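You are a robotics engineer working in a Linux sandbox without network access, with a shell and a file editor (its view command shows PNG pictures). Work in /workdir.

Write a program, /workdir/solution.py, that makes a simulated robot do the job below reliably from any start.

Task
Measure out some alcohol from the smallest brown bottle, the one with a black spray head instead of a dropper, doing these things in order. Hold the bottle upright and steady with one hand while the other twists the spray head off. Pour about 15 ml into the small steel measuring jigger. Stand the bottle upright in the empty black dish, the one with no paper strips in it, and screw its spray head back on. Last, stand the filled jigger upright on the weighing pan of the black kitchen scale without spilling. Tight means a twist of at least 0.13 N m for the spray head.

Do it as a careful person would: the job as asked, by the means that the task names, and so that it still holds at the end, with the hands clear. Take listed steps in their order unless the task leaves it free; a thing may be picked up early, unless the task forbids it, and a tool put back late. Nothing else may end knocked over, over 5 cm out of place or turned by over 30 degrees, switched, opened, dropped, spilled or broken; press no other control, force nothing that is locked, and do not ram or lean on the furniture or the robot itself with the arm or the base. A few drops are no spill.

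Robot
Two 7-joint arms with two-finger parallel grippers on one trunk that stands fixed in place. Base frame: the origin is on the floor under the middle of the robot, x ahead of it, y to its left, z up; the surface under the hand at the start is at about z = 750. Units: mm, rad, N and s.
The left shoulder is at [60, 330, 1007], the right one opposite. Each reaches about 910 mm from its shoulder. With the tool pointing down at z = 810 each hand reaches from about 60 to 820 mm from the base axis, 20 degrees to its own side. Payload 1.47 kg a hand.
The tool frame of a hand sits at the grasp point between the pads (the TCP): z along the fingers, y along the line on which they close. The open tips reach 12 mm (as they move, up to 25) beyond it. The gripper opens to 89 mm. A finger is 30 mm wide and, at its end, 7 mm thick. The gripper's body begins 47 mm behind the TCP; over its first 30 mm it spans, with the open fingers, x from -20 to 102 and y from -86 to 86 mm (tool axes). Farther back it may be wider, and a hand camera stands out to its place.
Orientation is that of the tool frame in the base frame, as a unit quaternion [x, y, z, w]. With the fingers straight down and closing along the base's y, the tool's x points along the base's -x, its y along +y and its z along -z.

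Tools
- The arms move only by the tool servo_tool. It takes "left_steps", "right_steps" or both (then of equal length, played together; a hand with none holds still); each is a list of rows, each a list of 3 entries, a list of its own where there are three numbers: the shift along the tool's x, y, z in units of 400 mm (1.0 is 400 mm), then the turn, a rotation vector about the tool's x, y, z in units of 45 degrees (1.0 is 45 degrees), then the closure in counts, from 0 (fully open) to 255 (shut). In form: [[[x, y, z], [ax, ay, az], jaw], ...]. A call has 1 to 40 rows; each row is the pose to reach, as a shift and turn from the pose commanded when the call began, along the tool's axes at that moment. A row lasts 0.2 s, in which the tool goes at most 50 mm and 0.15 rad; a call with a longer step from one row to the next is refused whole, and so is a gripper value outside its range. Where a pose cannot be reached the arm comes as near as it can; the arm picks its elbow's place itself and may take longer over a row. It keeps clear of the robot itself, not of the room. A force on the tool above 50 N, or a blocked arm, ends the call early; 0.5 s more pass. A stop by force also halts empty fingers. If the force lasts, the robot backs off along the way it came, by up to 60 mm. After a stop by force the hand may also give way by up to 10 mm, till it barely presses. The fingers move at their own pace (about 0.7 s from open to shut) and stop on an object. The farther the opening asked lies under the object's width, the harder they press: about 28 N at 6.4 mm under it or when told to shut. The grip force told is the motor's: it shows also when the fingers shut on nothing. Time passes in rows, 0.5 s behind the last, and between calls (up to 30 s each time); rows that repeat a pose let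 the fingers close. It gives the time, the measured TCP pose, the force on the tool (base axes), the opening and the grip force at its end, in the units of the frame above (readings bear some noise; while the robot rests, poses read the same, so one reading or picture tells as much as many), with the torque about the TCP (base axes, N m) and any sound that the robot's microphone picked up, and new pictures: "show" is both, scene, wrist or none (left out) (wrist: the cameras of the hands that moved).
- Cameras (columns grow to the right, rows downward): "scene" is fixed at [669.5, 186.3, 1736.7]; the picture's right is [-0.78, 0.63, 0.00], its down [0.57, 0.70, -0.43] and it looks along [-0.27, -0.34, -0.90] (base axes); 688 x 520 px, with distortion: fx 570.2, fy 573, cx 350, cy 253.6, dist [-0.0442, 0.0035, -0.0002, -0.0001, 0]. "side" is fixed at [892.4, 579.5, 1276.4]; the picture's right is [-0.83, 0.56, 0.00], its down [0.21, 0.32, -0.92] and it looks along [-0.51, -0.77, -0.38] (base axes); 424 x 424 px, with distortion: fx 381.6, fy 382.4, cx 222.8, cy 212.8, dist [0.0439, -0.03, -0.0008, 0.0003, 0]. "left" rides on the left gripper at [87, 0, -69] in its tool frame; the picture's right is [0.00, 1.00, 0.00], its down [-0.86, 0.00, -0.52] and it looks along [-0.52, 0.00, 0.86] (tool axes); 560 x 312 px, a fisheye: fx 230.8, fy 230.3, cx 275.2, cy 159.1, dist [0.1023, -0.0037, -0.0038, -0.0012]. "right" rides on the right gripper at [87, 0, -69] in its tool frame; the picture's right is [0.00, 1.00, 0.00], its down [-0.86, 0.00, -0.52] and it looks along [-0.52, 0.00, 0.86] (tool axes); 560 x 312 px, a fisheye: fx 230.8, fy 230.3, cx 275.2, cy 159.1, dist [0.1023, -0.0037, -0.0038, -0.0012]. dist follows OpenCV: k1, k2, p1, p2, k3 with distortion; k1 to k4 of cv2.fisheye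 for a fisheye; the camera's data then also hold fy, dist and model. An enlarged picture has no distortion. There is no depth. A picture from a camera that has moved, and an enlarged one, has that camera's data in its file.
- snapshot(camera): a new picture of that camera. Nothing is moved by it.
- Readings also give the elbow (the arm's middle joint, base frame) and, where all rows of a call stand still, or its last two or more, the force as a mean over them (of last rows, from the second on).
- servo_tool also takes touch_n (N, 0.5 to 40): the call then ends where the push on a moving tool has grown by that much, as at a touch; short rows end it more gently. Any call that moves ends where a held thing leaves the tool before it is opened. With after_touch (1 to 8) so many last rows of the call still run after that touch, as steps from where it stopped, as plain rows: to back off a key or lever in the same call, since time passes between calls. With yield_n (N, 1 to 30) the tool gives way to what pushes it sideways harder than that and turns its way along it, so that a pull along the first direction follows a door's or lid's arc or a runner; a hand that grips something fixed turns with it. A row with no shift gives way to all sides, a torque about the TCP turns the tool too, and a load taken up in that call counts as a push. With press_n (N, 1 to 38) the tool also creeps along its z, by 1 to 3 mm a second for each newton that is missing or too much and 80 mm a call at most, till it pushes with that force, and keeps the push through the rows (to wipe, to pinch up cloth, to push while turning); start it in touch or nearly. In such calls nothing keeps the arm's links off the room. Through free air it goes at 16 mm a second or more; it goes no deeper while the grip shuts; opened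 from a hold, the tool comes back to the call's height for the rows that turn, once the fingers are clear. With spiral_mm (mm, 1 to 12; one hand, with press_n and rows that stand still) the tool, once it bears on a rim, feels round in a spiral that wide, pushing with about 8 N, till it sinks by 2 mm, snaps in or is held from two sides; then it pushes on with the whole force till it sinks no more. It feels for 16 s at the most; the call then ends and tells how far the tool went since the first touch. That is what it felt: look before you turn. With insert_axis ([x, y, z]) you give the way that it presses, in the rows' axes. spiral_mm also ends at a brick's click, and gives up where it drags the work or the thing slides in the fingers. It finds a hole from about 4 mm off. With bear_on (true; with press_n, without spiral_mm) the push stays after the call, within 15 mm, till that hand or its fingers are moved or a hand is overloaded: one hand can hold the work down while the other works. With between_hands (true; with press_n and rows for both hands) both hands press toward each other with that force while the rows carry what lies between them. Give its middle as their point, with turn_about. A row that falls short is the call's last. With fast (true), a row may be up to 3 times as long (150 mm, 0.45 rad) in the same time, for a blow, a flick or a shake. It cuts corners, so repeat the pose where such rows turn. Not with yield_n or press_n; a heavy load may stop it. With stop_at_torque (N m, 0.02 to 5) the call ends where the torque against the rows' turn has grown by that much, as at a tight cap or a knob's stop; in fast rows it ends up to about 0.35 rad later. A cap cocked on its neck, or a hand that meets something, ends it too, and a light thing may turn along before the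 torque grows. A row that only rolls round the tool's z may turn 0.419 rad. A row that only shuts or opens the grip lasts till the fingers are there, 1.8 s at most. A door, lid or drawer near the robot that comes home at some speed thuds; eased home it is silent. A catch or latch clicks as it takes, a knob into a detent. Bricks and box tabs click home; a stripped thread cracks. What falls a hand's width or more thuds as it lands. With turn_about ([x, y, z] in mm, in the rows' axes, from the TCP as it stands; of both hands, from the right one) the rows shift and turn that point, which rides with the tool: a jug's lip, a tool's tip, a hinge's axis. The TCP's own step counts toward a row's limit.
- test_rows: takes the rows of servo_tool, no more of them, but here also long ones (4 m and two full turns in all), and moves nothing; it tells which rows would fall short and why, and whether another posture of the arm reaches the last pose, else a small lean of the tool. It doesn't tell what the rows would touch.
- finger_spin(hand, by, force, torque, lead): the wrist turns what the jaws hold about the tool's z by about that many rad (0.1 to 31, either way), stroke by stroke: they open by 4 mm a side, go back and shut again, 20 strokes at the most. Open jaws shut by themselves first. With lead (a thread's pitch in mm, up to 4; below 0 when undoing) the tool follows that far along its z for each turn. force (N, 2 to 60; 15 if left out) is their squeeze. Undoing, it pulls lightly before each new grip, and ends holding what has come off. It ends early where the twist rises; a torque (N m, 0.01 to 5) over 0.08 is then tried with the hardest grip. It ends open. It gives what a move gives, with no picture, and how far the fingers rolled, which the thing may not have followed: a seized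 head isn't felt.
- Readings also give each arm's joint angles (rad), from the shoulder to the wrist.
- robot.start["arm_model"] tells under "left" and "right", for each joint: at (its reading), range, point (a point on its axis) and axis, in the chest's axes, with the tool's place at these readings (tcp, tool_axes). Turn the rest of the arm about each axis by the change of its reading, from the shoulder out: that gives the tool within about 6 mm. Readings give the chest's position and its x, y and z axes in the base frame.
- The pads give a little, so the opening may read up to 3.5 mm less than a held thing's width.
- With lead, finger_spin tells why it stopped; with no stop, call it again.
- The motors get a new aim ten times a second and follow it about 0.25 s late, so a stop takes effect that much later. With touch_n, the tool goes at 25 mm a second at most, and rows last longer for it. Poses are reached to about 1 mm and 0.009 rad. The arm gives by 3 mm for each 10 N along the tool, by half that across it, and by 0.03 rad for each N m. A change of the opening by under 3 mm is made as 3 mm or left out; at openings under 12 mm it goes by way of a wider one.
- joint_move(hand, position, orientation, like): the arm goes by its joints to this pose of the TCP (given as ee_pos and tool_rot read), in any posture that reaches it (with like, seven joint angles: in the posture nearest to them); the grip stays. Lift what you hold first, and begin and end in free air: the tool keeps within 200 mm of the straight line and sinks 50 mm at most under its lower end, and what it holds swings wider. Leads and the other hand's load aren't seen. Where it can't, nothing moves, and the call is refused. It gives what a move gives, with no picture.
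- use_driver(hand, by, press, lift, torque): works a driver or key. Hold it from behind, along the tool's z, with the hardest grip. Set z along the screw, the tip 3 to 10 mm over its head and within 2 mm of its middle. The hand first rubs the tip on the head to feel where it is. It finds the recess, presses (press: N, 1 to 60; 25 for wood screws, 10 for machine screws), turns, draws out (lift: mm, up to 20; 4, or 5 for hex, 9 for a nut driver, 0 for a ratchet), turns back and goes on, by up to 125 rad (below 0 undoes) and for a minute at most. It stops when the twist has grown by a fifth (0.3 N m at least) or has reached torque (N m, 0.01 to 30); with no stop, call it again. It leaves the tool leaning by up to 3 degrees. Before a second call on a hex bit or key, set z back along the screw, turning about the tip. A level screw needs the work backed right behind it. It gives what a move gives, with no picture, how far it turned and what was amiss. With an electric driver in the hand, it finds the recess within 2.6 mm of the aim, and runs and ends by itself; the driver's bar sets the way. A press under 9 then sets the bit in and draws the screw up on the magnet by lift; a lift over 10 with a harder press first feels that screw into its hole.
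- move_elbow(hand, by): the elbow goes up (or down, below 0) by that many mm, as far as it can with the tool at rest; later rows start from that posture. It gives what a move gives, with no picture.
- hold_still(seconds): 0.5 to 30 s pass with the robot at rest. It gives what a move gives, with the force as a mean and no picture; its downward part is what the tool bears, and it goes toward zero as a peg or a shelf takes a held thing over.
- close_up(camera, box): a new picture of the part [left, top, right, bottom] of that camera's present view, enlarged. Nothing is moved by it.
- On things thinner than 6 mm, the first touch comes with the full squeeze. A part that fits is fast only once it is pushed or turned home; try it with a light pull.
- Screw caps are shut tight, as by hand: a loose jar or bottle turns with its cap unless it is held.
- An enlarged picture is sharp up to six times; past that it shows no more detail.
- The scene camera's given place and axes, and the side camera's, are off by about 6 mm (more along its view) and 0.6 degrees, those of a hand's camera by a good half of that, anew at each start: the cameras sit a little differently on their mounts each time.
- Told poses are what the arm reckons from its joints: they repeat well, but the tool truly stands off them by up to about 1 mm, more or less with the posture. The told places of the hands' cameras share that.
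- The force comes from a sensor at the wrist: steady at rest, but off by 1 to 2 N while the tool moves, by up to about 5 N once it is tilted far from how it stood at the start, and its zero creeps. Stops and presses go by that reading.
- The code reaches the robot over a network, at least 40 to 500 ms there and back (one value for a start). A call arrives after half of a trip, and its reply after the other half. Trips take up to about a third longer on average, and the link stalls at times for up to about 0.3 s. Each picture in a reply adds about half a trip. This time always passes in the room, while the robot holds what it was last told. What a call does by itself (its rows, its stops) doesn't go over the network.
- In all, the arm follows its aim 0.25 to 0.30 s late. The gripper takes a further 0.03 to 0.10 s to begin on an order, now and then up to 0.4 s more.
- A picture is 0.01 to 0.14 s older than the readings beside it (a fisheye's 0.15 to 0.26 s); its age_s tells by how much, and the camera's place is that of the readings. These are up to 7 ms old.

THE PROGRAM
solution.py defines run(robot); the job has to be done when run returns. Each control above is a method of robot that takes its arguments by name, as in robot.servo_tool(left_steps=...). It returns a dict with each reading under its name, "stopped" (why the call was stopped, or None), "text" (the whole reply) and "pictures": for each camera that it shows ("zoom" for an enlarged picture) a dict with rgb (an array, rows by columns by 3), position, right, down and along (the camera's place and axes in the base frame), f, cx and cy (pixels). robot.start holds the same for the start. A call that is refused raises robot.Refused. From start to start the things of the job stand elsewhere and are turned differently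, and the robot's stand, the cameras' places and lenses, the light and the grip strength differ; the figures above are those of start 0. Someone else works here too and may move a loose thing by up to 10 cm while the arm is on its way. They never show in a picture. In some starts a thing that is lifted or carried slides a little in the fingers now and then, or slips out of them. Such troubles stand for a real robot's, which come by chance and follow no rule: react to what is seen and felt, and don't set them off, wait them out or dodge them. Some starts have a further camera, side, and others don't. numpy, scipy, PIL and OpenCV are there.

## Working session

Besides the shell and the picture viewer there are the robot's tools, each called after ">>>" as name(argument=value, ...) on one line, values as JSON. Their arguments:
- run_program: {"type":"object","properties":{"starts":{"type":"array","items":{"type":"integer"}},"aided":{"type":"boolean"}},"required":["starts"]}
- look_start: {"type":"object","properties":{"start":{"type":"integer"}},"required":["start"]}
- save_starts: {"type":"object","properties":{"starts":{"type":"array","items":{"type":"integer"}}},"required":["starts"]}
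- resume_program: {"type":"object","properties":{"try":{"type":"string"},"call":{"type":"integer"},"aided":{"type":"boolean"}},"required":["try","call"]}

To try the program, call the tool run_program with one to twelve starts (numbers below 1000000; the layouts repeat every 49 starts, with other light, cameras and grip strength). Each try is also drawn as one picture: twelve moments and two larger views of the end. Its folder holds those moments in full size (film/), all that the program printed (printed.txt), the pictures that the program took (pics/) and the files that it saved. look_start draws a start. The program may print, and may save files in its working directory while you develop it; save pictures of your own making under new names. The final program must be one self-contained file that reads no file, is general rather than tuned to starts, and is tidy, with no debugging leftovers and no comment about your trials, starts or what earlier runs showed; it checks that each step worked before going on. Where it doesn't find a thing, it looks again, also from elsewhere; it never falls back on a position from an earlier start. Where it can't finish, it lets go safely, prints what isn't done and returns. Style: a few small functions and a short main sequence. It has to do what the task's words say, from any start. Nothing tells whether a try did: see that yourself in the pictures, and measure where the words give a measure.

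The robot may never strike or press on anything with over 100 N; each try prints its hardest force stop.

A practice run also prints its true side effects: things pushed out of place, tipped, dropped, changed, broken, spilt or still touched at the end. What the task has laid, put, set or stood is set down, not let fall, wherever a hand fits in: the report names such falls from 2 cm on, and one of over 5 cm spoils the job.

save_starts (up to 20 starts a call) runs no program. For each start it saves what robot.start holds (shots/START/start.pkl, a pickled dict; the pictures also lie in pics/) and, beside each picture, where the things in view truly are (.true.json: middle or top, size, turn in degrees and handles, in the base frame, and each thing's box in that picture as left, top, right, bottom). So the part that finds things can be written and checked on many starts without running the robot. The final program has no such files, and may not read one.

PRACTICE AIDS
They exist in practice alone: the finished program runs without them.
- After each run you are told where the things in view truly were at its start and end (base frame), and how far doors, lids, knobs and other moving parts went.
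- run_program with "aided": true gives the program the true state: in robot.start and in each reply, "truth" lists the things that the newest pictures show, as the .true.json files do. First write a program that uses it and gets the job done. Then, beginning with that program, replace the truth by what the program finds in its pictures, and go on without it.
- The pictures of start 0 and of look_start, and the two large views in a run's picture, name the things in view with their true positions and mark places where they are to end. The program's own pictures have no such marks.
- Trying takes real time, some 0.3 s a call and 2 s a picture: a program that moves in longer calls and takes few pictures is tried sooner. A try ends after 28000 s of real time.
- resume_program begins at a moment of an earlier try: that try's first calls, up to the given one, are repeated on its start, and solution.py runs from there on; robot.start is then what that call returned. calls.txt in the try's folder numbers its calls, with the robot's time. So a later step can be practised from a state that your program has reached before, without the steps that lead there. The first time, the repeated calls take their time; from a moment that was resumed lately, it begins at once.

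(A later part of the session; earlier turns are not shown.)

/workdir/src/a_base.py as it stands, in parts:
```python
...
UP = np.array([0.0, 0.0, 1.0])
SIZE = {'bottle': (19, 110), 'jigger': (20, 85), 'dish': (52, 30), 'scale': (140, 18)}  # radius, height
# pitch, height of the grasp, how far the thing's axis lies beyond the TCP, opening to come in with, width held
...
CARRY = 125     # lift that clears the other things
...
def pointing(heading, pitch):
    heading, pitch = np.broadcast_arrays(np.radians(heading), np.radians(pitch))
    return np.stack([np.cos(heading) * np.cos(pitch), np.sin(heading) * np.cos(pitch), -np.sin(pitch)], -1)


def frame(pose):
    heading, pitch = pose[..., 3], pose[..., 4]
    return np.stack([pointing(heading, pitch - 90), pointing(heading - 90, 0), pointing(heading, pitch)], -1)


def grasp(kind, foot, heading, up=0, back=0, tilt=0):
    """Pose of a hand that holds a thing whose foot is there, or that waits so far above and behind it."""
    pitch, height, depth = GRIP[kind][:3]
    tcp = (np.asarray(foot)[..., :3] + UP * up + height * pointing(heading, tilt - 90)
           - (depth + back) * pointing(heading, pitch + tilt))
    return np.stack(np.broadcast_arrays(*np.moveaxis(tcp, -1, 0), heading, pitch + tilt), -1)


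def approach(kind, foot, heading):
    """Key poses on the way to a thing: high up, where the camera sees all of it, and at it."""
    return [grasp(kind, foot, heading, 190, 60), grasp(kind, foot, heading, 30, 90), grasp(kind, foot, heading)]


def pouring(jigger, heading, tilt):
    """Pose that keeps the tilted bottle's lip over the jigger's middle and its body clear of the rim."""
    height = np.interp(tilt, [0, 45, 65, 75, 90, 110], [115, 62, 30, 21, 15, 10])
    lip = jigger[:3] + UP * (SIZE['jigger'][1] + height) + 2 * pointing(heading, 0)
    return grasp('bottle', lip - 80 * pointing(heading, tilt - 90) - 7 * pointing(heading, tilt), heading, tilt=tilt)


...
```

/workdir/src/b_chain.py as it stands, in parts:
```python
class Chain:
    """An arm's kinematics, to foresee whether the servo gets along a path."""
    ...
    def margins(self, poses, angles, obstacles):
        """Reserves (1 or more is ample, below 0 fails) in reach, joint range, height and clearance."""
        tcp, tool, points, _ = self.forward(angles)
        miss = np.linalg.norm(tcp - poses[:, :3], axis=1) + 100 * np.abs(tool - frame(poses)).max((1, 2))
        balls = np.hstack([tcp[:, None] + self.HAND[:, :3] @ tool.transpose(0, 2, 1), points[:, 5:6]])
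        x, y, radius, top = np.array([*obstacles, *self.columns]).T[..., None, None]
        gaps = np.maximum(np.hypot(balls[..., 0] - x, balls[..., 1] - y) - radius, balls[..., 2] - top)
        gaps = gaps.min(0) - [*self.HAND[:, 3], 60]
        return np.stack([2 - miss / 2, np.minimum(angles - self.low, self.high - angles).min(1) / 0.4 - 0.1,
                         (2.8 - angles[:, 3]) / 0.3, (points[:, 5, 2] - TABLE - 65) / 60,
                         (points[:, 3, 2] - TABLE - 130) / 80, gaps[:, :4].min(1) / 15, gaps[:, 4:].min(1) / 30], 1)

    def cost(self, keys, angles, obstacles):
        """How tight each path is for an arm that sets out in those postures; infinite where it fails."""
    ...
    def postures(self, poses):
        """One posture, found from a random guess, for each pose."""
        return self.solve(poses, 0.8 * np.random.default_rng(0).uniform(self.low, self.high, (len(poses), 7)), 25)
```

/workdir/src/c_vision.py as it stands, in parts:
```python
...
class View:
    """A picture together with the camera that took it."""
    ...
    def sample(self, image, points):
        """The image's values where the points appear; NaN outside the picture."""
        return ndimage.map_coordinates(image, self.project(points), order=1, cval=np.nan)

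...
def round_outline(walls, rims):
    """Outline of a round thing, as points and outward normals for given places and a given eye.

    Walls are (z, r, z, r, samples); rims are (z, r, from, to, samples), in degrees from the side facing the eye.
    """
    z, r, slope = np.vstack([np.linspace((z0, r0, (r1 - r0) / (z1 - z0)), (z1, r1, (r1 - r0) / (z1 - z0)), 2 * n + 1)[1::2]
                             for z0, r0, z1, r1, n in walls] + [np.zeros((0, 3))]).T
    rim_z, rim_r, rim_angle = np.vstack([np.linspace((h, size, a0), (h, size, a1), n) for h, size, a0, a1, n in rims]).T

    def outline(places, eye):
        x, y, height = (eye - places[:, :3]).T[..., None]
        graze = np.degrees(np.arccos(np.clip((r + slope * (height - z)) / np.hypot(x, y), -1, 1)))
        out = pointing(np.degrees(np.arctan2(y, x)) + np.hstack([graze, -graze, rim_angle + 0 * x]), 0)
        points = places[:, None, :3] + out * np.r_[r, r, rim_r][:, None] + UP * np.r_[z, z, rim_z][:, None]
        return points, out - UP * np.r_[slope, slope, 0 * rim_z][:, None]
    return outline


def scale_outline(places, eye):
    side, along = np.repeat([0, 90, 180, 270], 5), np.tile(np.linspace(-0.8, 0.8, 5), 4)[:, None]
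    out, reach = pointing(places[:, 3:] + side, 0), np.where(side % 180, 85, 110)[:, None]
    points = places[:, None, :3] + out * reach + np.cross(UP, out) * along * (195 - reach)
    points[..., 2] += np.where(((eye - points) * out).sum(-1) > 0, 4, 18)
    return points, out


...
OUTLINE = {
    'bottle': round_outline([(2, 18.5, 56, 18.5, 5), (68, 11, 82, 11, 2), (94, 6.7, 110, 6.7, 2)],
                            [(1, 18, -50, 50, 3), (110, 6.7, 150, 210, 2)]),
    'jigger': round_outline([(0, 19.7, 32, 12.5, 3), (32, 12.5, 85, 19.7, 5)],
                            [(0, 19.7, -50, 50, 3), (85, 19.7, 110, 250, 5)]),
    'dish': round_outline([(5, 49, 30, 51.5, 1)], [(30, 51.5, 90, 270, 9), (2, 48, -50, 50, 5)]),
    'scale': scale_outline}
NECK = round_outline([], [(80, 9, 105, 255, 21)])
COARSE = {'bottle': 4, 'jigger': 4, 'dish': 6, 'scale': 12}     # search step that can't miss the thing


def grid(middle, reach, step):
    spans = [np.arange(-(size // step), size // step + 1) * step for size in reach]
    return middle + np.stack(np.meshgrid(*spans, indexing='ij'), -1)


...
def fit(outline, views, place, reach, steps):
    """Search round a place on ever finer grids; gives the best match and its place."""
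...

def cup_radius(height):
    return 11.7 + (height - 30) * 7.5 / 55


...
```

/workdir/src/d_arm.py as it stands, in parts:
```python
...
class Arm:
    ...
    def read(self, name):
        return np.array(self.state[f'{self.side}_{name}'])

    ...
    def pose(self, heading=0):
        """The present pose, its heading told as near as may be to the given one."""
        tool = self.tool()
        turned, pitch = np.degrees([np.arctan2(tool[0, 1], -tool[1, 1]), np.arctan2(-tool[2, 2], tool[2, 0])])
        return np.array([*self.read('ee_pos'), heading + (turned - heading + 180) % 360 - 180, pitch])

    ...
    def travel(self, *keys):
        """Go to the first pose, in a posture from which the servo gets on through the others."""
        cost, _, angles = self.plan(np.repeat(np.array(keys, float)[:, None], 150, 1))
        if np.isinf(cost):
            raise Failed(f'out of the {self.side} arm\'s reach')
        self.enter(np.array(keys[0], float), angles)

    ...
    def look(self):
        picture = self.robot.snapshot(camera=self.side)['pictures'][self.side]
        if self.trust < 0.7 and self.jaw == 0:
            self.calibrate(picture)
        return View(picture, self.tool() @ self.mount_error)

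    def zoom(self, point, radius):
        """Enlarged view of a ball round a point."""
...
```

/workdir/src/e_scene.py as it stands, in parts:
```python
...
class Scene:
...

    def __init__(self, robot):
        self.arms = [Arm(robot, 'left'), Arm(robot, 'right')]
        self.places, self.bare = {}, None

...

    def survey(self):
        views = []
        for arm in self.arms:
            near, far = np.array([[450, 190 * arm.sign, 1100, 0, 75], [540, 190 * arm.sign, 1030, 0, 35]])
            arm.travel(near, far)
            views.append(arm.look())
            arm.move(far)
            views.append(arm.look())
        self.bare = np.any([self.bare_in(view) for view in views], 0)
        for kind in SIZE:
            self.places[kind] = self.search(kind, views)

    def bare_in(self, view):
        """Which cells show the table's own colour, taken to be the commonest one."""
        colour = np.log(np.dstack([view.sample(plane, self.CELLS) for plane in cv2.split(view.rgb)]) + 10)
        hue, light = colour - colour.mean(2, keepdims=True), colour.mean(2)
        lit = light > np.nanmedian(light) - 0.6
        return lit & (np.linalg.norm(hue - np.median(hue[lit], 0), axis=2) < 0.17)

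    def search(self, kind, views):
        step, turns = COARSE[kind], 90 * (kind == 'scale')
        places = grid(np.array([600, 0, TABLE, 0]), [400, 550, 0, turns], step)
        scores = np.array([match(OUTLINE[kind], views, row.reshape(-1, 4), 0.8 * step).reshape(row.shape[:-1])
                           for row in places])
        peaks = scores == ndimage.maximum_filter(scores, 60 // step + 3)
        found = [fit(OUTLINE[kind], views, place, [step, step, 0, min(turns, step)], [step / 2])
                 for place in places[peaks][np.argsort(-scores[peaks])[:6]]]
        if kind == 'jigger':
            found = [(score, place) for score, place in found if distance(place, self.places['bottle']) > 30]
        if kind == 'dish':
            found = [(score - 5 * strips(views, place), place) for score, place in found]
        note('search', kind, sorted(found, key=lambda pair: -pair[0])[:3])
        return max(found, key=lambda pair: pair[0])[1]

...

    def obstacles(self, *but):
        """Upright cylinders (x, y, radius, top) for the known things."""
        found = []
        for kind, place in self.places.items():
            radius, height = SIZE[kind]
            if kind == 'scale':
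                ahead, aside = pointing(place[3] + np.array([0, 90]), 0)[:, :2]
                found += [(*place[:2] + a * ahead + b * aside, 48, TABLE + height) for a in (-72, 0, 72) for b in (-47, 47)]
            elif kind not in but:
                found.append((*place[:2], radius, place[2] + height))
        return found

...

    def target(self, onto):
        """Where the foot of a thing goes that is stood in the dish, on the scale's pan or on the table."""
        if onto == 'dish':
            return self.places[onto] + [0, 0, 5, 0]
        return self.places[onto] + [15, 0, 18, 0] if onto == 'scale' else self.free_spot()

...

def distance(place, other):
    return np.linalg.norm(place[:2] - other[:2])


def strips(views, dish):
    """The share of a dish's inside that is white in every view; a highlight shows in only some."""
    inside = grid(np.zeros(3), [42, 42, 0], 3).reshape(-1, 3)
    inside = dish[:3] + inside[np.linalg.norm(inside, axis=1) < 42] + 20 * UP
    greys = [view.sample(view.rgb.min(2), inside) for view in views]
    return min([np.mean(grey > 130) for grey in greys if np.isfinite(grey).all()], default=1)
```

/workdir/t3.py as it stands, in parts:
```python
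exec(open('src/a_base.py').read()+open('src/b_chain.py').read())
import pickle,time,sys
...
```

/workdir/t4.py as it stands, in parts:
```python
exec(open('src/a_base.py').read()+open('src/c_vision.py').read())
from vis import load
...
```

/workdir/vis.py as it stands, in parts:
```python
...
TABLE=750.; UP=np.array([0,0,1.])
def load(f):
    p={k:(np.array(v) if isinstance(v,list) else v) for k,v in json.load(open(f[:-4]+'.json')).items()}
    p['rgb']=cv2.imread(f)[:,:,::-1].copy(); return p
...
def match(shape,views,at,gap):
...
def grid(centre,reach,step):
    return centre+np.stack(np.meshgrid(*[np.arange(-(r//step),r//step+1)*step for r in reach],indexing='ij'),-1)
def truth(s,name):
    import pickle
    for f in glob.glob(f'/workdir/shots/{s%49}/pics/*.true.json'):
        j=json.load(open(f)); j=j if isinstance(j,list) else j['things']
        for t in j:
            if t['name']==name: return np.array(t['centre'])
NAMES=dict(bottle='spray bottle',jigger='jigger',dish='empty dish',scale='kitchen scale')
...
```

```bash
cd /workdir && python - <<'EOF'
p='src/b_chain.py'; s=open(p).read()
s=s.replace('''        gaps = np.maximum(np.hypot(balls[..., 0] - x, balls[..., 1] - y) - radius, balls[..., 2] - top)
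        gaps = gaps.min(0) - [*self.HAND[:, 3], 60]''','''        beside, above = np.hypot(balls[..., 0] - x, balls[..., 1] - y) - radius, balls[..., 2] - top
        gaps = np.hypot(np.maximum(beside, 0), np.maximum(above, 0)).min(0) - [*self.HAND[:, 3], 60]''')
open(p,'w').write(s)
EOF
cat > t6.py <<'EOF'
exec(open('src/a_base.py').read()+open('src/b_chain.py').read())
import pickle,time,sys
from vis import truth,NAMES
np.set_printoptions(precision=2,suppress=True,linewidth=170)
def obs(T,skip):
    o=[]
    for k,p in T.items():
        if k in skip: continue
        if k=='scale': o+=[(p[0]+a,p[1]+b,48,768) for a in(-72,0,72) for b in(-47,47)]
        else: o.append((p[0],p[1],SIZE[k][0],p[2]+SIZE[k][1]))
    return o
rng=np.random.default_rng(1)
def best(ch,keys,o):
    keys=np.array(keys); q=ch.postures(keys[0]); c=ch.cost(keys,q,o); i=c.argmin(); return c[i],i,q[i],(c<c[i]+.3).sum()
def bearing(side,p): return np.degrees(np.arctan2(p[1]-330*side,p[0]-60))
for s in map(int,sys.argv[1:]):
    st=pickle.load(open(f'shots/{s}/start.pkl','rb')); C={1:Chain(st,'left'),-1:Chain(st,'right')}
    T={k:np.array([*truth(s,NAMES[k])[:2],750.,0]) for k in NAMES}
    B=T['bottle']; D=T['dish']+[0,0,5,0]; J=T['jigger']
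    print(s,*[T[k][:2].astype(int).tolist() for k in T][:3],end='')
    for h in C:
        N=1500; a1=bearing(h,B)+rng.uniform(-60,60,N); a3=bearing(h,D)+rng.uniform(-100,100,N); a2=bearing(h,J)+rng.uniform(-50,50,N)
        keys=approach('bottle',B,a1)+[grasp('bottle',B,a1,CARRY)]+[pouring(J,a2,t) for t in (0,45,75,105,75,45,0)]+[grasp('bottle',D,a3,CARRY)]+approach('bottle',D,a3)[::-1]
        c,i,q,n=best(C[h],keys,obs(T,['bottle'])); tw=[]
        for P,a in((B,a1[i]),(D,a3[i])):
            a=np.full(100,a); tw.append(best(C[-h],[grasp('head',P,a,150),grasp('head',P,a+35),grasp('head',P,a-35),grasp('head',P,a,150)],obs(T,['bottle','dish']))[0])
        print(f'  hold{h} {c:.2f}({a1[i]:.0f},{a2[i]:.0f},{a3[i]:.0f})n{n} tw',np.array(tw),end='')
    print()
EOF
time python t6.py $(seq 0 39)
```

```text
0 [725, -194] [768, -117] [425, -166]  hold1 inf(-37,-71,-32)n0 tw [0. 0.]  hold-1 inf(8,55,2)n0 tw [inf  0.]
1 [775, -144] [773, 98] [465, -346]  hold1 inf(-46,-4,-57)n0 tw [inf  0.]  hold-1 inf(10,17,72)n0 tw [inf inf]
2 [725, -144] [723, 97] [260, -138]  hold1 inf(-82,-22,-28)n0 tw [ inf 0.74]  hold-1 inf(48,30,-26)n0 tw [inf  0.]
3 [775, -94] [851, -11] [390, -209]  hold1 inf(-55,-3,-109)n0 tw [inf  0.]  hold-1 inf(29,26,108)n0 tw [ inf 0.61]
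4 [725, -94] [721, -33] [393, -8]  hold1 inf(-11,2,-57)n0 tw [inf  0.]  hold-1 inf(-5,15,65)n0 tw [inf  0.]
5 [725, -194] [707, 58] [315, -119]  hold1 inf(-18,-30,-62)n0 tw [0.   0.04]  hold-1 inf(-35,38,99)n0 tw [inf  0.]
6 [775, -144] [801, -62] [396, -191]  hold1 inf(-52,-21,-142)n0 tw [inf  0.]  hold-1 inf(43,69,101)n0 tw [ inf 0.12]
7 [725, -94] [746, -11] [406, -218]  hold1 inf(3,-38,-136)n0 tw [inf  0.]  hold-1 inf(47,38,-27)n0 tw [inf  0.]
8 [725, -144] [780, -57] [331, -86]  hold1 inf(-12,-70,-63)n0 tw [inf  0.]  hold-1 inf(41,24,26)n0 tw [inf  0.]
9 [725, -144] [706, 121] [321, -231]  hold1 inf(-68,-48,-24)n0 tw [ inf 0.32]  hold-1 inf(52,15,23)n0 tw [inf  0.]
10 [725, -144] [723, 98] [448, -125]  hold1 inf(-23,-46,22)n0 tw [inf  0.]  hold-1 inf(-39,19,106)n0 tw [ inf 0.01]
11 [725, -94] [723, 147] [279, -245]  hold1 inf(-32,-38,15)n0 tw [ inf 0.19]  hold-1 inf(58,-8,87)n0 tw [ inf 0.05]
12 [725, -94] [723, 147] [274, -96]  hold1 inf(-62,21,-38)n0 tw [ inf 0.11]  hold-1 inf(-21,13,15)n0 tw [inf  0.]
13 [725, -144] [720, 130] [318, -256]  hold1 inf(2,20,-122)n0 tw [ inf 0.13]  hold-1 inf(47,11,8)n0 tw [inf  0.]
14 [725, -94] [721, 164] [297, 16]  hold1 inf(-17,-0,-25)n0 tw [inf  0.]  hold-1 inf(9,5,58)n0 tw [inf  0.]
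15 [725, -144] [720, 125] [375, -123]  hold1 inf(24,-25,-82)n0 tw [inf  0.]  hold-1 inf(-24,28,121)n0 tw [ inf 0.62]
16 [725, -94] [723, 147] [336, -74]  hold1 inf(-18,-14,-64)n0 tw [inf  0.]  hold-1 inf(57,39,113)n0 tw [ inf 0.07]
17 [725, -44] [720, 222] [319, -225]  hold1 inf(-70,-20,-104)n0 tw [inf 0.1]  hold-1 inf(-36,49,12)n0 tw [inf  0.]
18 [725, -94] [723, 147] [365, -169]  hold1 inf(-23,-15,-13)n0 tw [ inf 0.02]  hold-1 inf(-20,18,-2)n0 tw [inf  0.]
19 [725, -44] [755, 65] [253, -188]  hold1 inf(-11,-53,-2)n0 tw [ inf 0.17]  hold-1 inf(16,-6,-19)n0 tw [inf  0.]
20 [725, -194] [714, 67] [406, -265]  hold1 inf(-11,-12,1)n0 tw [0. 0.]  hold-1 inf(-6,70,93)n0 tw [inf inf]
21 [725, -44] [929, 229] [275, 37]  hold1 inf(-73,-49,-37)n0 tw [inf  0.]  hold-1 inf(-11,6,146)n0 tw [inf  0.]
22 [725, -94] [748, 3] [367, -5]  hold1 inf(-15,-45,-77)n0 tw [inf  0.]  hold-1 inf(64,63,14)n0 tw [inf  0.]
23 [775, -94] [802, 19] [499, -121]  hold1 inf(-90,9,42)n0 tw [inf  0.]  hold-1 inf(-33,62,-50)n0 tw [inf  0.]
24 [775, -144] [773, 97] [448, -267]  hold1 inf(25,-5,8)n0 tw [inf  0.]  hold-1 inf(-8,27,52)n0 tw [inf inf]
25 [725, -194] [723, 47] [365, -298]  hold1 inf(-92,-2,-60)n0 tw [0.   0.08]  hold-1 inf(52,65,54)n0 tw [inf inf]
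26 [725, -144] [714, 127] [342, -396]  hold1 inf(-52,-59,-142)n0 tw [ inf 0.09]  hold-1 inf(-35,28,15)n0 tw [inf inf]
27 [725, -94] [714, 154] [346, -199]  hold1 inf(-25,2,-100)n0 tw [ inf 0.15]  hold-1 inf(21,67,-66)n0 tw [inf  0.]
28 [725, -94] [753, -7] [370, -304]  hold1 inf(-66,-40,9)n0 tw [inf 0.2]  hold-1 inf(2,32,7)n0 tw [inf inf]
29 [725, -94] [729, 183] [352, -126]  hold1 inf(-24,7,-10)n0 tw [inf  0.]  hold-1 inf(-35,2,52)n0 tw [inf  0.]
30 [775, -144] [773, 97] [457, -263]  hold1 inf(12,-37,-85)n0 tw [inf  0.]  hold-1 inf(19,-4,-21)n0 tw [inf inf]
31 [725, -94] [785, -6] [387, -197]  hold1 inf(14,11,-27)n0 tw [inf  0.]  hold-1 inf(3,9,-21)n0 tw [inf  0.]
32 [725, -144] [713, 137] [449, -238]  hold1 inf(22,11,-8)n0 tw [inf  0.]  hold-1 inf(-18,2,20)n0 tw [inf inf]
33 [725, -194] [701, 66] [251, -135]  hold1 inf(-30,-13,-68)n0 tw [0.   0.12]  hold-1 inf(35,66,110)n0 tw [ inf 0.48]
34 [725, -44] [723, 197] [421, -218]  hold1 inf(-51,32,-40)n0 tw [inf  0.]  hold-1 inf(-36,81,-19)n0 tw [inf  0.]
35 [725, -194] [787, -105] [339, -313]  hold1 inf(-88,-49,-16)n0 tw [0.   0.49]  hold-1 inf(9,-1,-74)n0 tw [inf inf]
36 [725, -144] [723, 98] [317, -275]  hold1 inf(3,-36,-32)n0 tw [ inf 0.08]  hold-1 inf(26,27,-71)n0 tw [inf  0.]
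37 [725, -44] [928, 232] [299, 20]  hold1 inf(-17,-52,31)n0 tw [inf  0.]  hold-1 inf(-24,24,105)n0 tw [inf  0.]
38 [725, -144] [711, 126] [238, -113]  hold1 inf(-89,-12,-132)n0 tw [ inf 0.12]  hold-1 inf(-44,40,26)n0 tw [inf  0.]
39 [775, -144] [803, -36] [310, -160]  hold1 inf(-46,-47,-121)n0 tw [ inf 0.13]  hold-1 inf(24,25,84)n0 tw [inf  0.]
real	0m35.395s
user	0m34.129s
sys	0m1.175s
```

```bash
cd /workdir && cat > t7.py <<'EOF'
exec(open('t6.py').read().split('for s in map')[0])
s=18
st=pickle.load(open(f'shots/{s}/start.pkl','rb')); ch=Chain(st,'left')
T={k:np.array([*truth(s,NAMES[k])[:2],750.,0]) for k in NAMES}
B=T['bottle']; D=T['dish']+[0,0,5,0]; J=T['jigger']; N=100; o=np.ones(N)
keys=approach('bottle',B,-30*o)+[grasp('bottle',B,-30*o,CARRY)]+[pouring(J,-15*o,t) for t in (0,45,75,90,105)]+[grasp('bottle',D,-50*o,CARRY)]+approach('bottle',D,-50*o)[::-1]
for k in keys:
    m=ch.margins(k,ch.postures(k),obs(T,['bottle'])); print(k[0],m[m.min(1).argmax()])
EOF
python t7.py
```

```text
[668.12 -61.16 997.6  -30.    15.  ] [ 2.    2.25  2.9   2.95  4.25 14.56  5.58]
[643.02 -46.67 845.36 -30.    15.  ] [1.99 1.29 2.85 1.28 1.62 9.46 2.13]
[718.31 -90.14 792.07 -30.    15.  ] [ 2.    0.46  4.54  0.7   0.66 11.2   1.71]
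[718.31 -90.14 917.07 -30.    15.  ] [ 2.    2.01  4.17  2.17  2.65 12.52  4.96]
[710.71 150.29 912.07 -15.    15.  ] [2.   1.61 2.35 1.59 3.75 4.55 2.74]
[688.97 156.12 880.59 -15.    60.  ] [2.   2.94 2.85 4.03 4.63 2.52 2.76]
[685.86 156.95 860.41 -15.    90.  ] [1.99 1.99 5.18 4.87 2.81 1.87 2.12]
[688.29 156.3  864.73 -15.   105.  ] [0.32 1.18 7.8  5.12 2.37 2.13 2.09]
[693.23 154.98 870.29 -15.   120.  ] [-30.07   1.06   7.95   5.02   2.24   4.74   2.17]
[ 360.03 -163.08  922.07  -50.     15.  ] [2.   1.21 1.15 1.63 4.45 8.77 3.78]
[ 360.03 -163.08  797.07  -50.     15.  ] [2.   0.45 1.73 1.66 3.21 0.43 0.41]
[304.15 -96.49 850.36 -50.    15.  ] [1.99 0.51 0.51 0.51 3.78 4.72 2.  ]
[ 322.78 -118.68 1002.6   -50.     15.  ] [ 1.99  0.98  0.91  3.95  2.43 14.01  5.83]
```

```bash
cd /workdir
cat > ev.py <<'EOF'
"""offline access to the pictures of runs: sights(dirs), surveys(dirs)"""
import glob,pickle,re,os
exec(''.join(open(f).read() for f in sorted(glob.glob('/workdir/src/[a-f]_*.py'))))
def note(*a): pass
np.set_printoptions(precision=2,suppress=True,linewidth=200)
from vis import load,truth,NAMES
class R: pass
_sc={}
def scene_of(d):
    s=int(d.rstrip('/').split('start')[1])
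    if s not in _sc:
        r=R(); r.start=pickle.load(open(f'/workdir/shots/{s}/start.pkl','rb')); _sc[s]=Scene(r)
    return s,_sc[s]
def view_of(sc,f,side=None):
    p=load(f); a=sc.arms['right' in os.path.basename(f)]; v=View(p)
    return View(p,v.axes.T@a.mount[1]@a.mount_error)
def surveys(dirs):
    for d in dirs:
        s,sc=scene_of(d)
        yield d,s,sc,[view_of(sc,f) for f in [f for f in sorted(glob.glob(d+'/pics/*t.png')) if '/000' not in f][:4]]
def sights(dirs):
    for d in dirs:
        s,sc=scene_of(d); fs=[f for f in sorted(glob.glob(d+'/pics/*.png')) if '/000' not in f]
        pairs=[(a,b) for a,b in zip(fs,fs[1:]) if a.endswith('t.png') and 'zoom' in b and int(b[-12:-9])-int(os.path.basename(a)[:3])==1]
        L=[l for l in open(d+'/log.txt') if l.startswith('# sight')]
        for (a,b),l in zip(pairs,L):
            kind=re.match(r'# sight ([a-z ]+?) [-\d]',l).group(1); t=np.array(eval(l.split('| true')[1]),float) if '| true' in l else None
            v=view_of(sc,a); yield d,a,kind,t,v,View(load(b),v.eye-np.array(v.picture['position']))
EOF
cat > t8.py <<'EOF'
exec(open('ev.py').read())
C={'old':OUTLINE['jigger'],
'ring':round_outline([(0, 19.7, 32, 12.5, 1), (32, 12.5, 70, 17.6, 1)],[(0, 19.7, -40, 40, 3), (85, 19.3, 0, 330, 12)]),
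'ring2':round_outline([(0, 19.7, 32, 12.5, 2), (32, 12.5, 70, 17.6, 2)],[(0, 19.7, -40, 40, 3), (85, 19.3, 0, 330, 12)])}
dirs=sorted(glob.glob('runs/029*'))+['runs/015_start21','runs/018_start0']
for d,s,sc,views in surveys(dirs):
    t=truth(s,'jigger'); print(s,end=' ')
    G=grid(np.array([680,0,TABLE,0]),[320,500,0,0],4).reshape(-1,4)
    for n,o in C.items():
        S=np.concatenate([match(o,views,g,3.2) for g in np.array_split(G,20)]); near=np.linalg.norm(G[:,:2]-t[:2],axis=1)
        print(n,'%.2f %.2f'%(S[near<8].max(),S[near>25].max()),G[near>25][S[near>25].argmax()][:2],end=' | ')
    print()
for d,f,kind,t,v,z in sights(sorted(glob.glob('runs/029*'))):
    if kind!='jigger': continue
    print(f[5:],end=' ')
    G=grid(np.array([t[0],t[1],TABLE,0]),[160,160,0,0],4).reshape(-1,4); near=np.linalg.norm(G[:,:2]-t[:2],axis=1)
    for n,o in C.items():
        S=match(o,[v],G,3.2); sc_,p=fit(o,[z],G[S.argmax()],[8,8,0,0],[2,.5])
        print(n,'%.2f %.2f fine %.2f'%(S[near<8].max(),S[near>25].max(),sc_),p[:2]-t[:2],end=' | ')
    print()
EOF
time python t8.py
```

```text
0 old 0.72 0.53 [ 728. -196.] | ring 0.82 0.39 [ 724. -192.] | ring2 0.79 0.44 [ 724. -192.] | 
1 old 0.59 0.59 [ 780. -144.] | ring 0.74 0.47 [ 776. -140.] | ring2 0.66 0.53 [ 776. -140.] | 
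2 old 0.43 0.64 [ 724. -144.] | ring 0.51 0.54 [ 724. -144.] | ring2 0.48 0.58 [ 724. -144.] | 
3 old 0.60 0.53 [776. -92.] | ring 0.71 0.44 [ 776. -100.] | ring2 0.69 0.49 [776. -96.] | 
4 old 0.62 0.58 [724. -96.] | ring 0.77 0.48 [ 724. -100.] | ring2 0.72 0.51 [724. -96.] | 
5 old 0.55 0.56 [ 724. -192.] | ring 0.74 0.46 [ 724. -192.] | ring2 0.66 0.51 [ 724. -192.] | 
21 old 0.53 0.51 [724. -40.] | ring 0.44 0.43 [720. -40.] | ring2 0.46 0.47 [724. -44.] | 
0 old 0.72 0.53 [ 728. -196.] | ring 0.82 0.37 [820. 252.] | ring2 0.78 0.42 [ 728. -192.] | 
029_start0/pics/015_right.png old 0.81 0.72 fine 0.45 [-2.  -0.5] | ring 0.88 0.57 fine 0.73 [-2.  -0.5] | ring2 0.85 0.62 fine 0.63 [-2.  -0.5] | 
029_start0/pics/031_right.png old 0.76 0.59 fine 0.44 [-2. -1.] | ring 0.85 0.55 fine 0.70 [-1.5 -0.5] | ring2 0.82 0.55 fine 0.60 [-1.5 -0.5] | 
029_start1/pics/015_right.png old 0.63 0.50 fine 0.43 [-1.  0.] | ring 0.79 0.52 fine 0.65 [-0.5  0.5] | ring2 0.73 0.46 fine 0.56 [-0.5  0.5] | 
029_start1/pics/031_right.png old 0.76 0.36 fine 0.45 [-0.5  1. ] | ring 0.88 0.44 fine 0.63 [-0.5  1. ] | ring2 0.82 0.37 fine 0.55 [-0.5  1. ] | 
029_start2/pics/015_left.png old 0.00 0.59 fine 0.25 [117. 162.] | ring 0.00 0.48 fine 0.25 [112.5 157. ] | ring2 0.00 0.49 fine 0.21 [111.5 156. ] | 
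029_start2/pics/028_left.png old 0.00 0.50 fine 0.24 [36. 87.] | ring 0.00 0.41 fine 0.00 [117.5  53.5] | ring2 0.00 0.38 fine 0.17 [36. 87.] | 
029_start2/pics/036_right.png old 0.52 0.47 fine 0.39 [24.5 -1.5] | ring 0.73 0.45 fine 0.45 [0. 0.] | ring2 0.62 0.43 fine 0.37 [0. 0.] | 
029_start2/pics/042_right.png old 0.53 0.48 fine 0.35 [1.  2.5] | ring 0.73 0.54 fine 0.53 [1. 2.] | ring2 0.66 0.46 fine 0.45 [1. 2.] | 
029_start3/pics/041_right.png old 0.43 0.64 fine 0.20 [-85.5 -88. ] | ring 0.45 0.59 fine 0.01 [116.5  -1. ] | ring2 0.43 0.56 fine 0.27 [-74. -79.] | 
029_start3/pics/057_right.png old 0.47 0.60 fine 0.21 [118.5  42. ] | ring 0.58 0.56 fine 0.00 [-12. -12.] | ring2 0.55 0.57 fine 0.31 [119.5  55.5] | 
029_start4/pics/015_left.png old 0.61 0.61 fine 0.25 [  3.5 -60.5] | ring 0.75 0.59 fine 0.75 [0. 2.] | ring2 0.71 0.61 fine 0.65 [0. 2.] | 
029_start4/pics/032_left.png old 0.76 0.46 fine 0.50 [1.  2.5] | ring 0.86 0.47 fine 0.73 [1. 2.] | ring2 0.82 0.44 fine 0.66 [1. 2.] | 
029_start5/pics/016_right.png old 0.52 0.49 fine 0.30 [2.  0.5] | ring 0.72 0.53 fine 0.59 [1.5 0. ] | ring2 0.64 0.52 fine 0.47 [1.5 0. ] | 
029_start5/pics/031_right.png old 0.54 0.45 fine 0.26 [ 2.  -1.5] | ring 0.77 0.52 fine 0.62 [ 1.5 -0.5] | ring2 0.68 0.47 fine 0.51 [ 1.5 -0.5] | 
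real	0m51.345s
user	0m50.715s
sys	0m0.700s
```

```bash
cd /workdir && python - <<'EOF'
p='src/a_base.py'; s=open(p).read()
a=s.index("SIZE = {"); b=s.index("CARRY =")
s=s[:a]+'''SIZE = {'bottle': (19, 110), 'jigger': (20, 85), 'dish': (52, 30), 'scale': (140, 18), 'fallen bottle': (70, 37)}
# pitch, height of the grasp, how far the thing's axis lies beyond the TCP, opening to come in with, width held
GRIP = {'bottle': (15, 40, 8, 62, 37.2), 'jigger': (30, 36, 5, 60, 30.4), 'head': (90, 93, 0, 36, 22.0),
        'fallen bottle': (50, 29, 0, 80, 37.2), 'bottle to raise': (105, 21, 8, 56, 37.2)}
'''+s[b:]
s=s.replace("return [grasp(kind, foot, heading, 190, 60),","return [grasp(kind, foot, heading, 190 - GRIP[kind][0] / 2, 60),") if 0 else s
open(p,'w').write(s)

p='src/c_vision.py'; s=open(p).read()
s=s.replace('''def scale_outline(''','''def fallen(outline, radius, middle):
    """Outline of a round thing on its side, its top toward the yaw; its place is `middle` mm along it."""
    def on_side(places, eye):
        axes = frame(np.c_[places, np.zeros(len(places))])
        foot = places[:, None, :3] + UP * radius - middle * axes[:, None, :, 2]
        points, normals = outline(0 * places, ((eye - foot) @ axes)[:, 0])
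        return foot + points @ axes.mT, normals @ axes.mT
    return on_side


def scale_outline(''').replace('axes.mT','axes.transpose(0, 2, 1)')
s=s.replace('''    rim_z, rim_r, rim_angle = np.vstack([np.linspace((h, size, a0), (h, size, a1), n) for h, size, a0, a1, n in rims]).T
''','''    rim_z, rim_r, rim_angle = np.vstack([np.linspace((h, size, a0), (h, size, a1), n)
                                         for h, size, a0, a1, n in rims] + [np.zeros((0, 3))]).T
''')
a=s.index("    'jigger': round_outline"); b=s.index("    'dish': round")
s=s[:a]+'''    'fallen bottle': fallen(round_outline([(2, 18.5, 56, 18.5, 5), (57, 17.5, 64, 12, 1), (68, 11, 82, 11, 2),
                                           (94, 6.7, 110, 6.7, 2), (0, 14, 0.5, 18, 1)], []), 18.3, 40),
    'jigger': round_outline([(0, 19.7, 32, 12.5, 1), (32, 12.5, 70, 17.6, 1)],
                            [(0, 19.7, -40, 40, 3), (85, 19.3, 0, 330, 12)]),
'''+s[b:]
a=s.index("COARSE ="); b=s.index("def grid")
s=s[:a]+'''# a search step that can't miss the thing, and how far it is turned either way before it looks the same
SEARCH = {'bottle': (4, 0), 'fallen bottle': (6, 180), 'jigger': (4, 0), 'dish': (6, 0), 'scale': (12, 90)}


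'''+s[b:]
s=s.replace('''def cup_radius(''','''def strips(views, dish):
    """The share of a dish's inside that is white in every view; a highlight shows in only some."""
    inside = grid(np.zeros(3), [42, 42, 0], 3).reshape(-1, 3)
    inside = dish[:3] + inside[np.linalg.norm(inside, axis=1) < 42] + 20 * UP
    greys = [view.sample(view.rgb.min(2), inside) for view in views]
    return min([np.mean(grey > 130) for grey in greys if np.isfinite(grey).all()], default=1)


def candidates(kind, views, middle, reach):
    """The few places round about the middle where the pictures may well show the thing, the likeliest first."""
    step, turn = SEARCH[kind]
    places = grid(np.array([*middle[:3], 0]), [*reach, 0, turn], step)
    scores = np.array([match(OUTLINE[kind], views, row.reshape(-1, 4), 0.8 * step).reshape(row.shape[:-1])
                       for row in places])
    peaks = (scores == ndimage.maximum_filter(scores, 40 // step + 5)) & (scores > 0.3)
    best = np.argsort(-scores[peaks])[:4]
    note('rough', kind, *[(score, place[[0, 1, 3]]) for score, place in zip(scores[peaks][best], places[peaks][best])])
    return places[peaks][best]


def cup_radius(''')
open(p,'w').write(s)

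p='src/e_scene.py'; s=open(p).read()
a=s.index("    def survey("); b=s.index("    def bare_in")
s=s[:a]+'''    def survey(self, kinds, arms):
        """Look over the table from one lookout after another till the things are found."""
        missing = list(kinds)
        for x, y, z, turn, pitch in self.LOOKOUTS:
            for arm in arms:
                arm.travel([x, y * arm.sign, z, turn * arm.sign, pitch])
            views = [arm.look() for arm in arms]
            self.bare |= np.any([self.bare_in(view) for view in views], 0)
            for kind in list(missing):
                places = candidates(kind, views, [600, 0, TABLE], [400, 550])
                if self.confirm(arms, kind, [p for p in places if kind != 'dish' or strips(views, p) < 0.03]):
                    missing.remove(kind)
            if not missing:
                break
        return missing

    def confirm(self, arms, kind, places):
        """Check the places, each in an enlarged picture, till one of them is the thing's."""
        (step, turn), (radius, height) = SEARCH[kind], SIZE[kind]
        for place in places:
            arm = min(arms, key=lambda arm: distance(arm.pose(), place))
            view = arm.zoom(place[:3] + UP * height / 2, radius + 45)
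            score, place = fit(OUTLINE[kind], [view], place, [3 * step, 3 * step, 0, min(turn, 2 * step)], [step / 2, step / 5])
            note('fine', kind, score, place, pictures=[view])
            if score > 0.37:
                self.places[kind] = place
                return True
        return False

    def sight(self, arm, kind, last):
        """Look for a thing round about where it was last; tells whether it is there."""
        view = arm.look()
        note('look', kind, pictures=[view])
        return self.confirm([arm], kind, candidates(kind, [view], last, [140, 140]))

'''+s[b:]
a=s.index("    def search("); b=s.index("    def obstacles")
s=s[:a]+s[b:]
s=s[:s.index("def strips")]
s=s.replace("self.places, self.bare = {}, None","self.places, self.bare = {}, np.zeros(self.CELLS.shape[:2], bool)")
s=s.replace('''
    def __init__(self, robot):''','''    LOOKOUTS = [(450, 190, 1100, 0, 75), (540, 190, 1030, 0, 35), (640, 150, 990, -15, 30), (380, 300, 1050, -40, 55)]

    def __init__(self, robot):''')
a=s.index("    def target(");b=s.index("def distance")
s=s[:a]+'''    def stand(self, kind):
        """Where the foot of a thing goes that is stood in the dish or on the scale's pan."""
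        place = self.places[kind]
        return place + [0, 0, 5, 0] if kind == 'dish' else place + [*(15 * pointing(place[3], 0) + 18 * UP), 0]

    def free_spots(self, kind):
        """Roomy bare places for a thing, in easy reach of both hands; the best comes first."""
        room = self.CELL * ndimage.distance_transform_edt(ndimage.binary_closing(self.bare))
        for x, y, radius, _ in self.obstacles(kind):
            room = np.minimum(room, np.linalg.norm(self.CELLS[..., :2] - [x, y], axis=2) - radius - 25)
        merit = np.minimum(room, 85) - 0.15 * np.linalg.norm(self.CELLS[..., :2] - [500, -50], axis=2)
        for _ in range(6):
            spot = self.CELLS.reshape(-1, 3)[merit.argmax()]
            merit[np.linalg.norm(self.CELLS - spot, axis=2) < 60] = -np.inf
            yield np.r_[spot, 0]


'''+s[b:]
s=s.replace("def obstacles(self, *but):\n        \"\"\"Upright cylinders (x, y, radius, top) for the known things.\"\"\"","def obstacles(self, but):\n        \"\"\"Upright cylinders (x, y, radius, top) for the known things but one.\"\"\"").replace("elif kind not in but:","elif kind != but:")
open(p,'w').write(s)
EOF
cat src/e_scene.py | sed -n 1,20p; python -c "import numpy; print(numpy.__version__)"
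```

```text
# ---------------------------------------------------------------- the table and what stands on it

class Scene:
    CELL = 10
    CELLS = grid(np.array([600, 0, TABLE]), [400, 600, 0], CELL)[:, :, 0]
    LOOKOUTS = [(450, 190, 1100, 0, 75), (540, 190, 1030, 0, 35), (640, 150, 990, -15, 30), (380, 300, 1050, -40, 55)]

    def __init__(self, robot):
        self.arms = [Arm(robot, 'left'), Arm(robot, 'right')]
        self.places, self.bare = {}, np.zeros(self.CELLS.shape[:2], bool)

    def other(self, arm):
        return self.arms[arm is self.arms[0]]

    def survey(self, kinds, arms):
        """Look over the table from one lookout after another till the things are found."""
        missing = list(kinds)
        for x, y, z, turn, pitch in self.LOOKOUTS:
            for arm in arms:
                arm.travel([x, y * arm.sign, z, turn * arm.sign, pitch])
2.3.5
```

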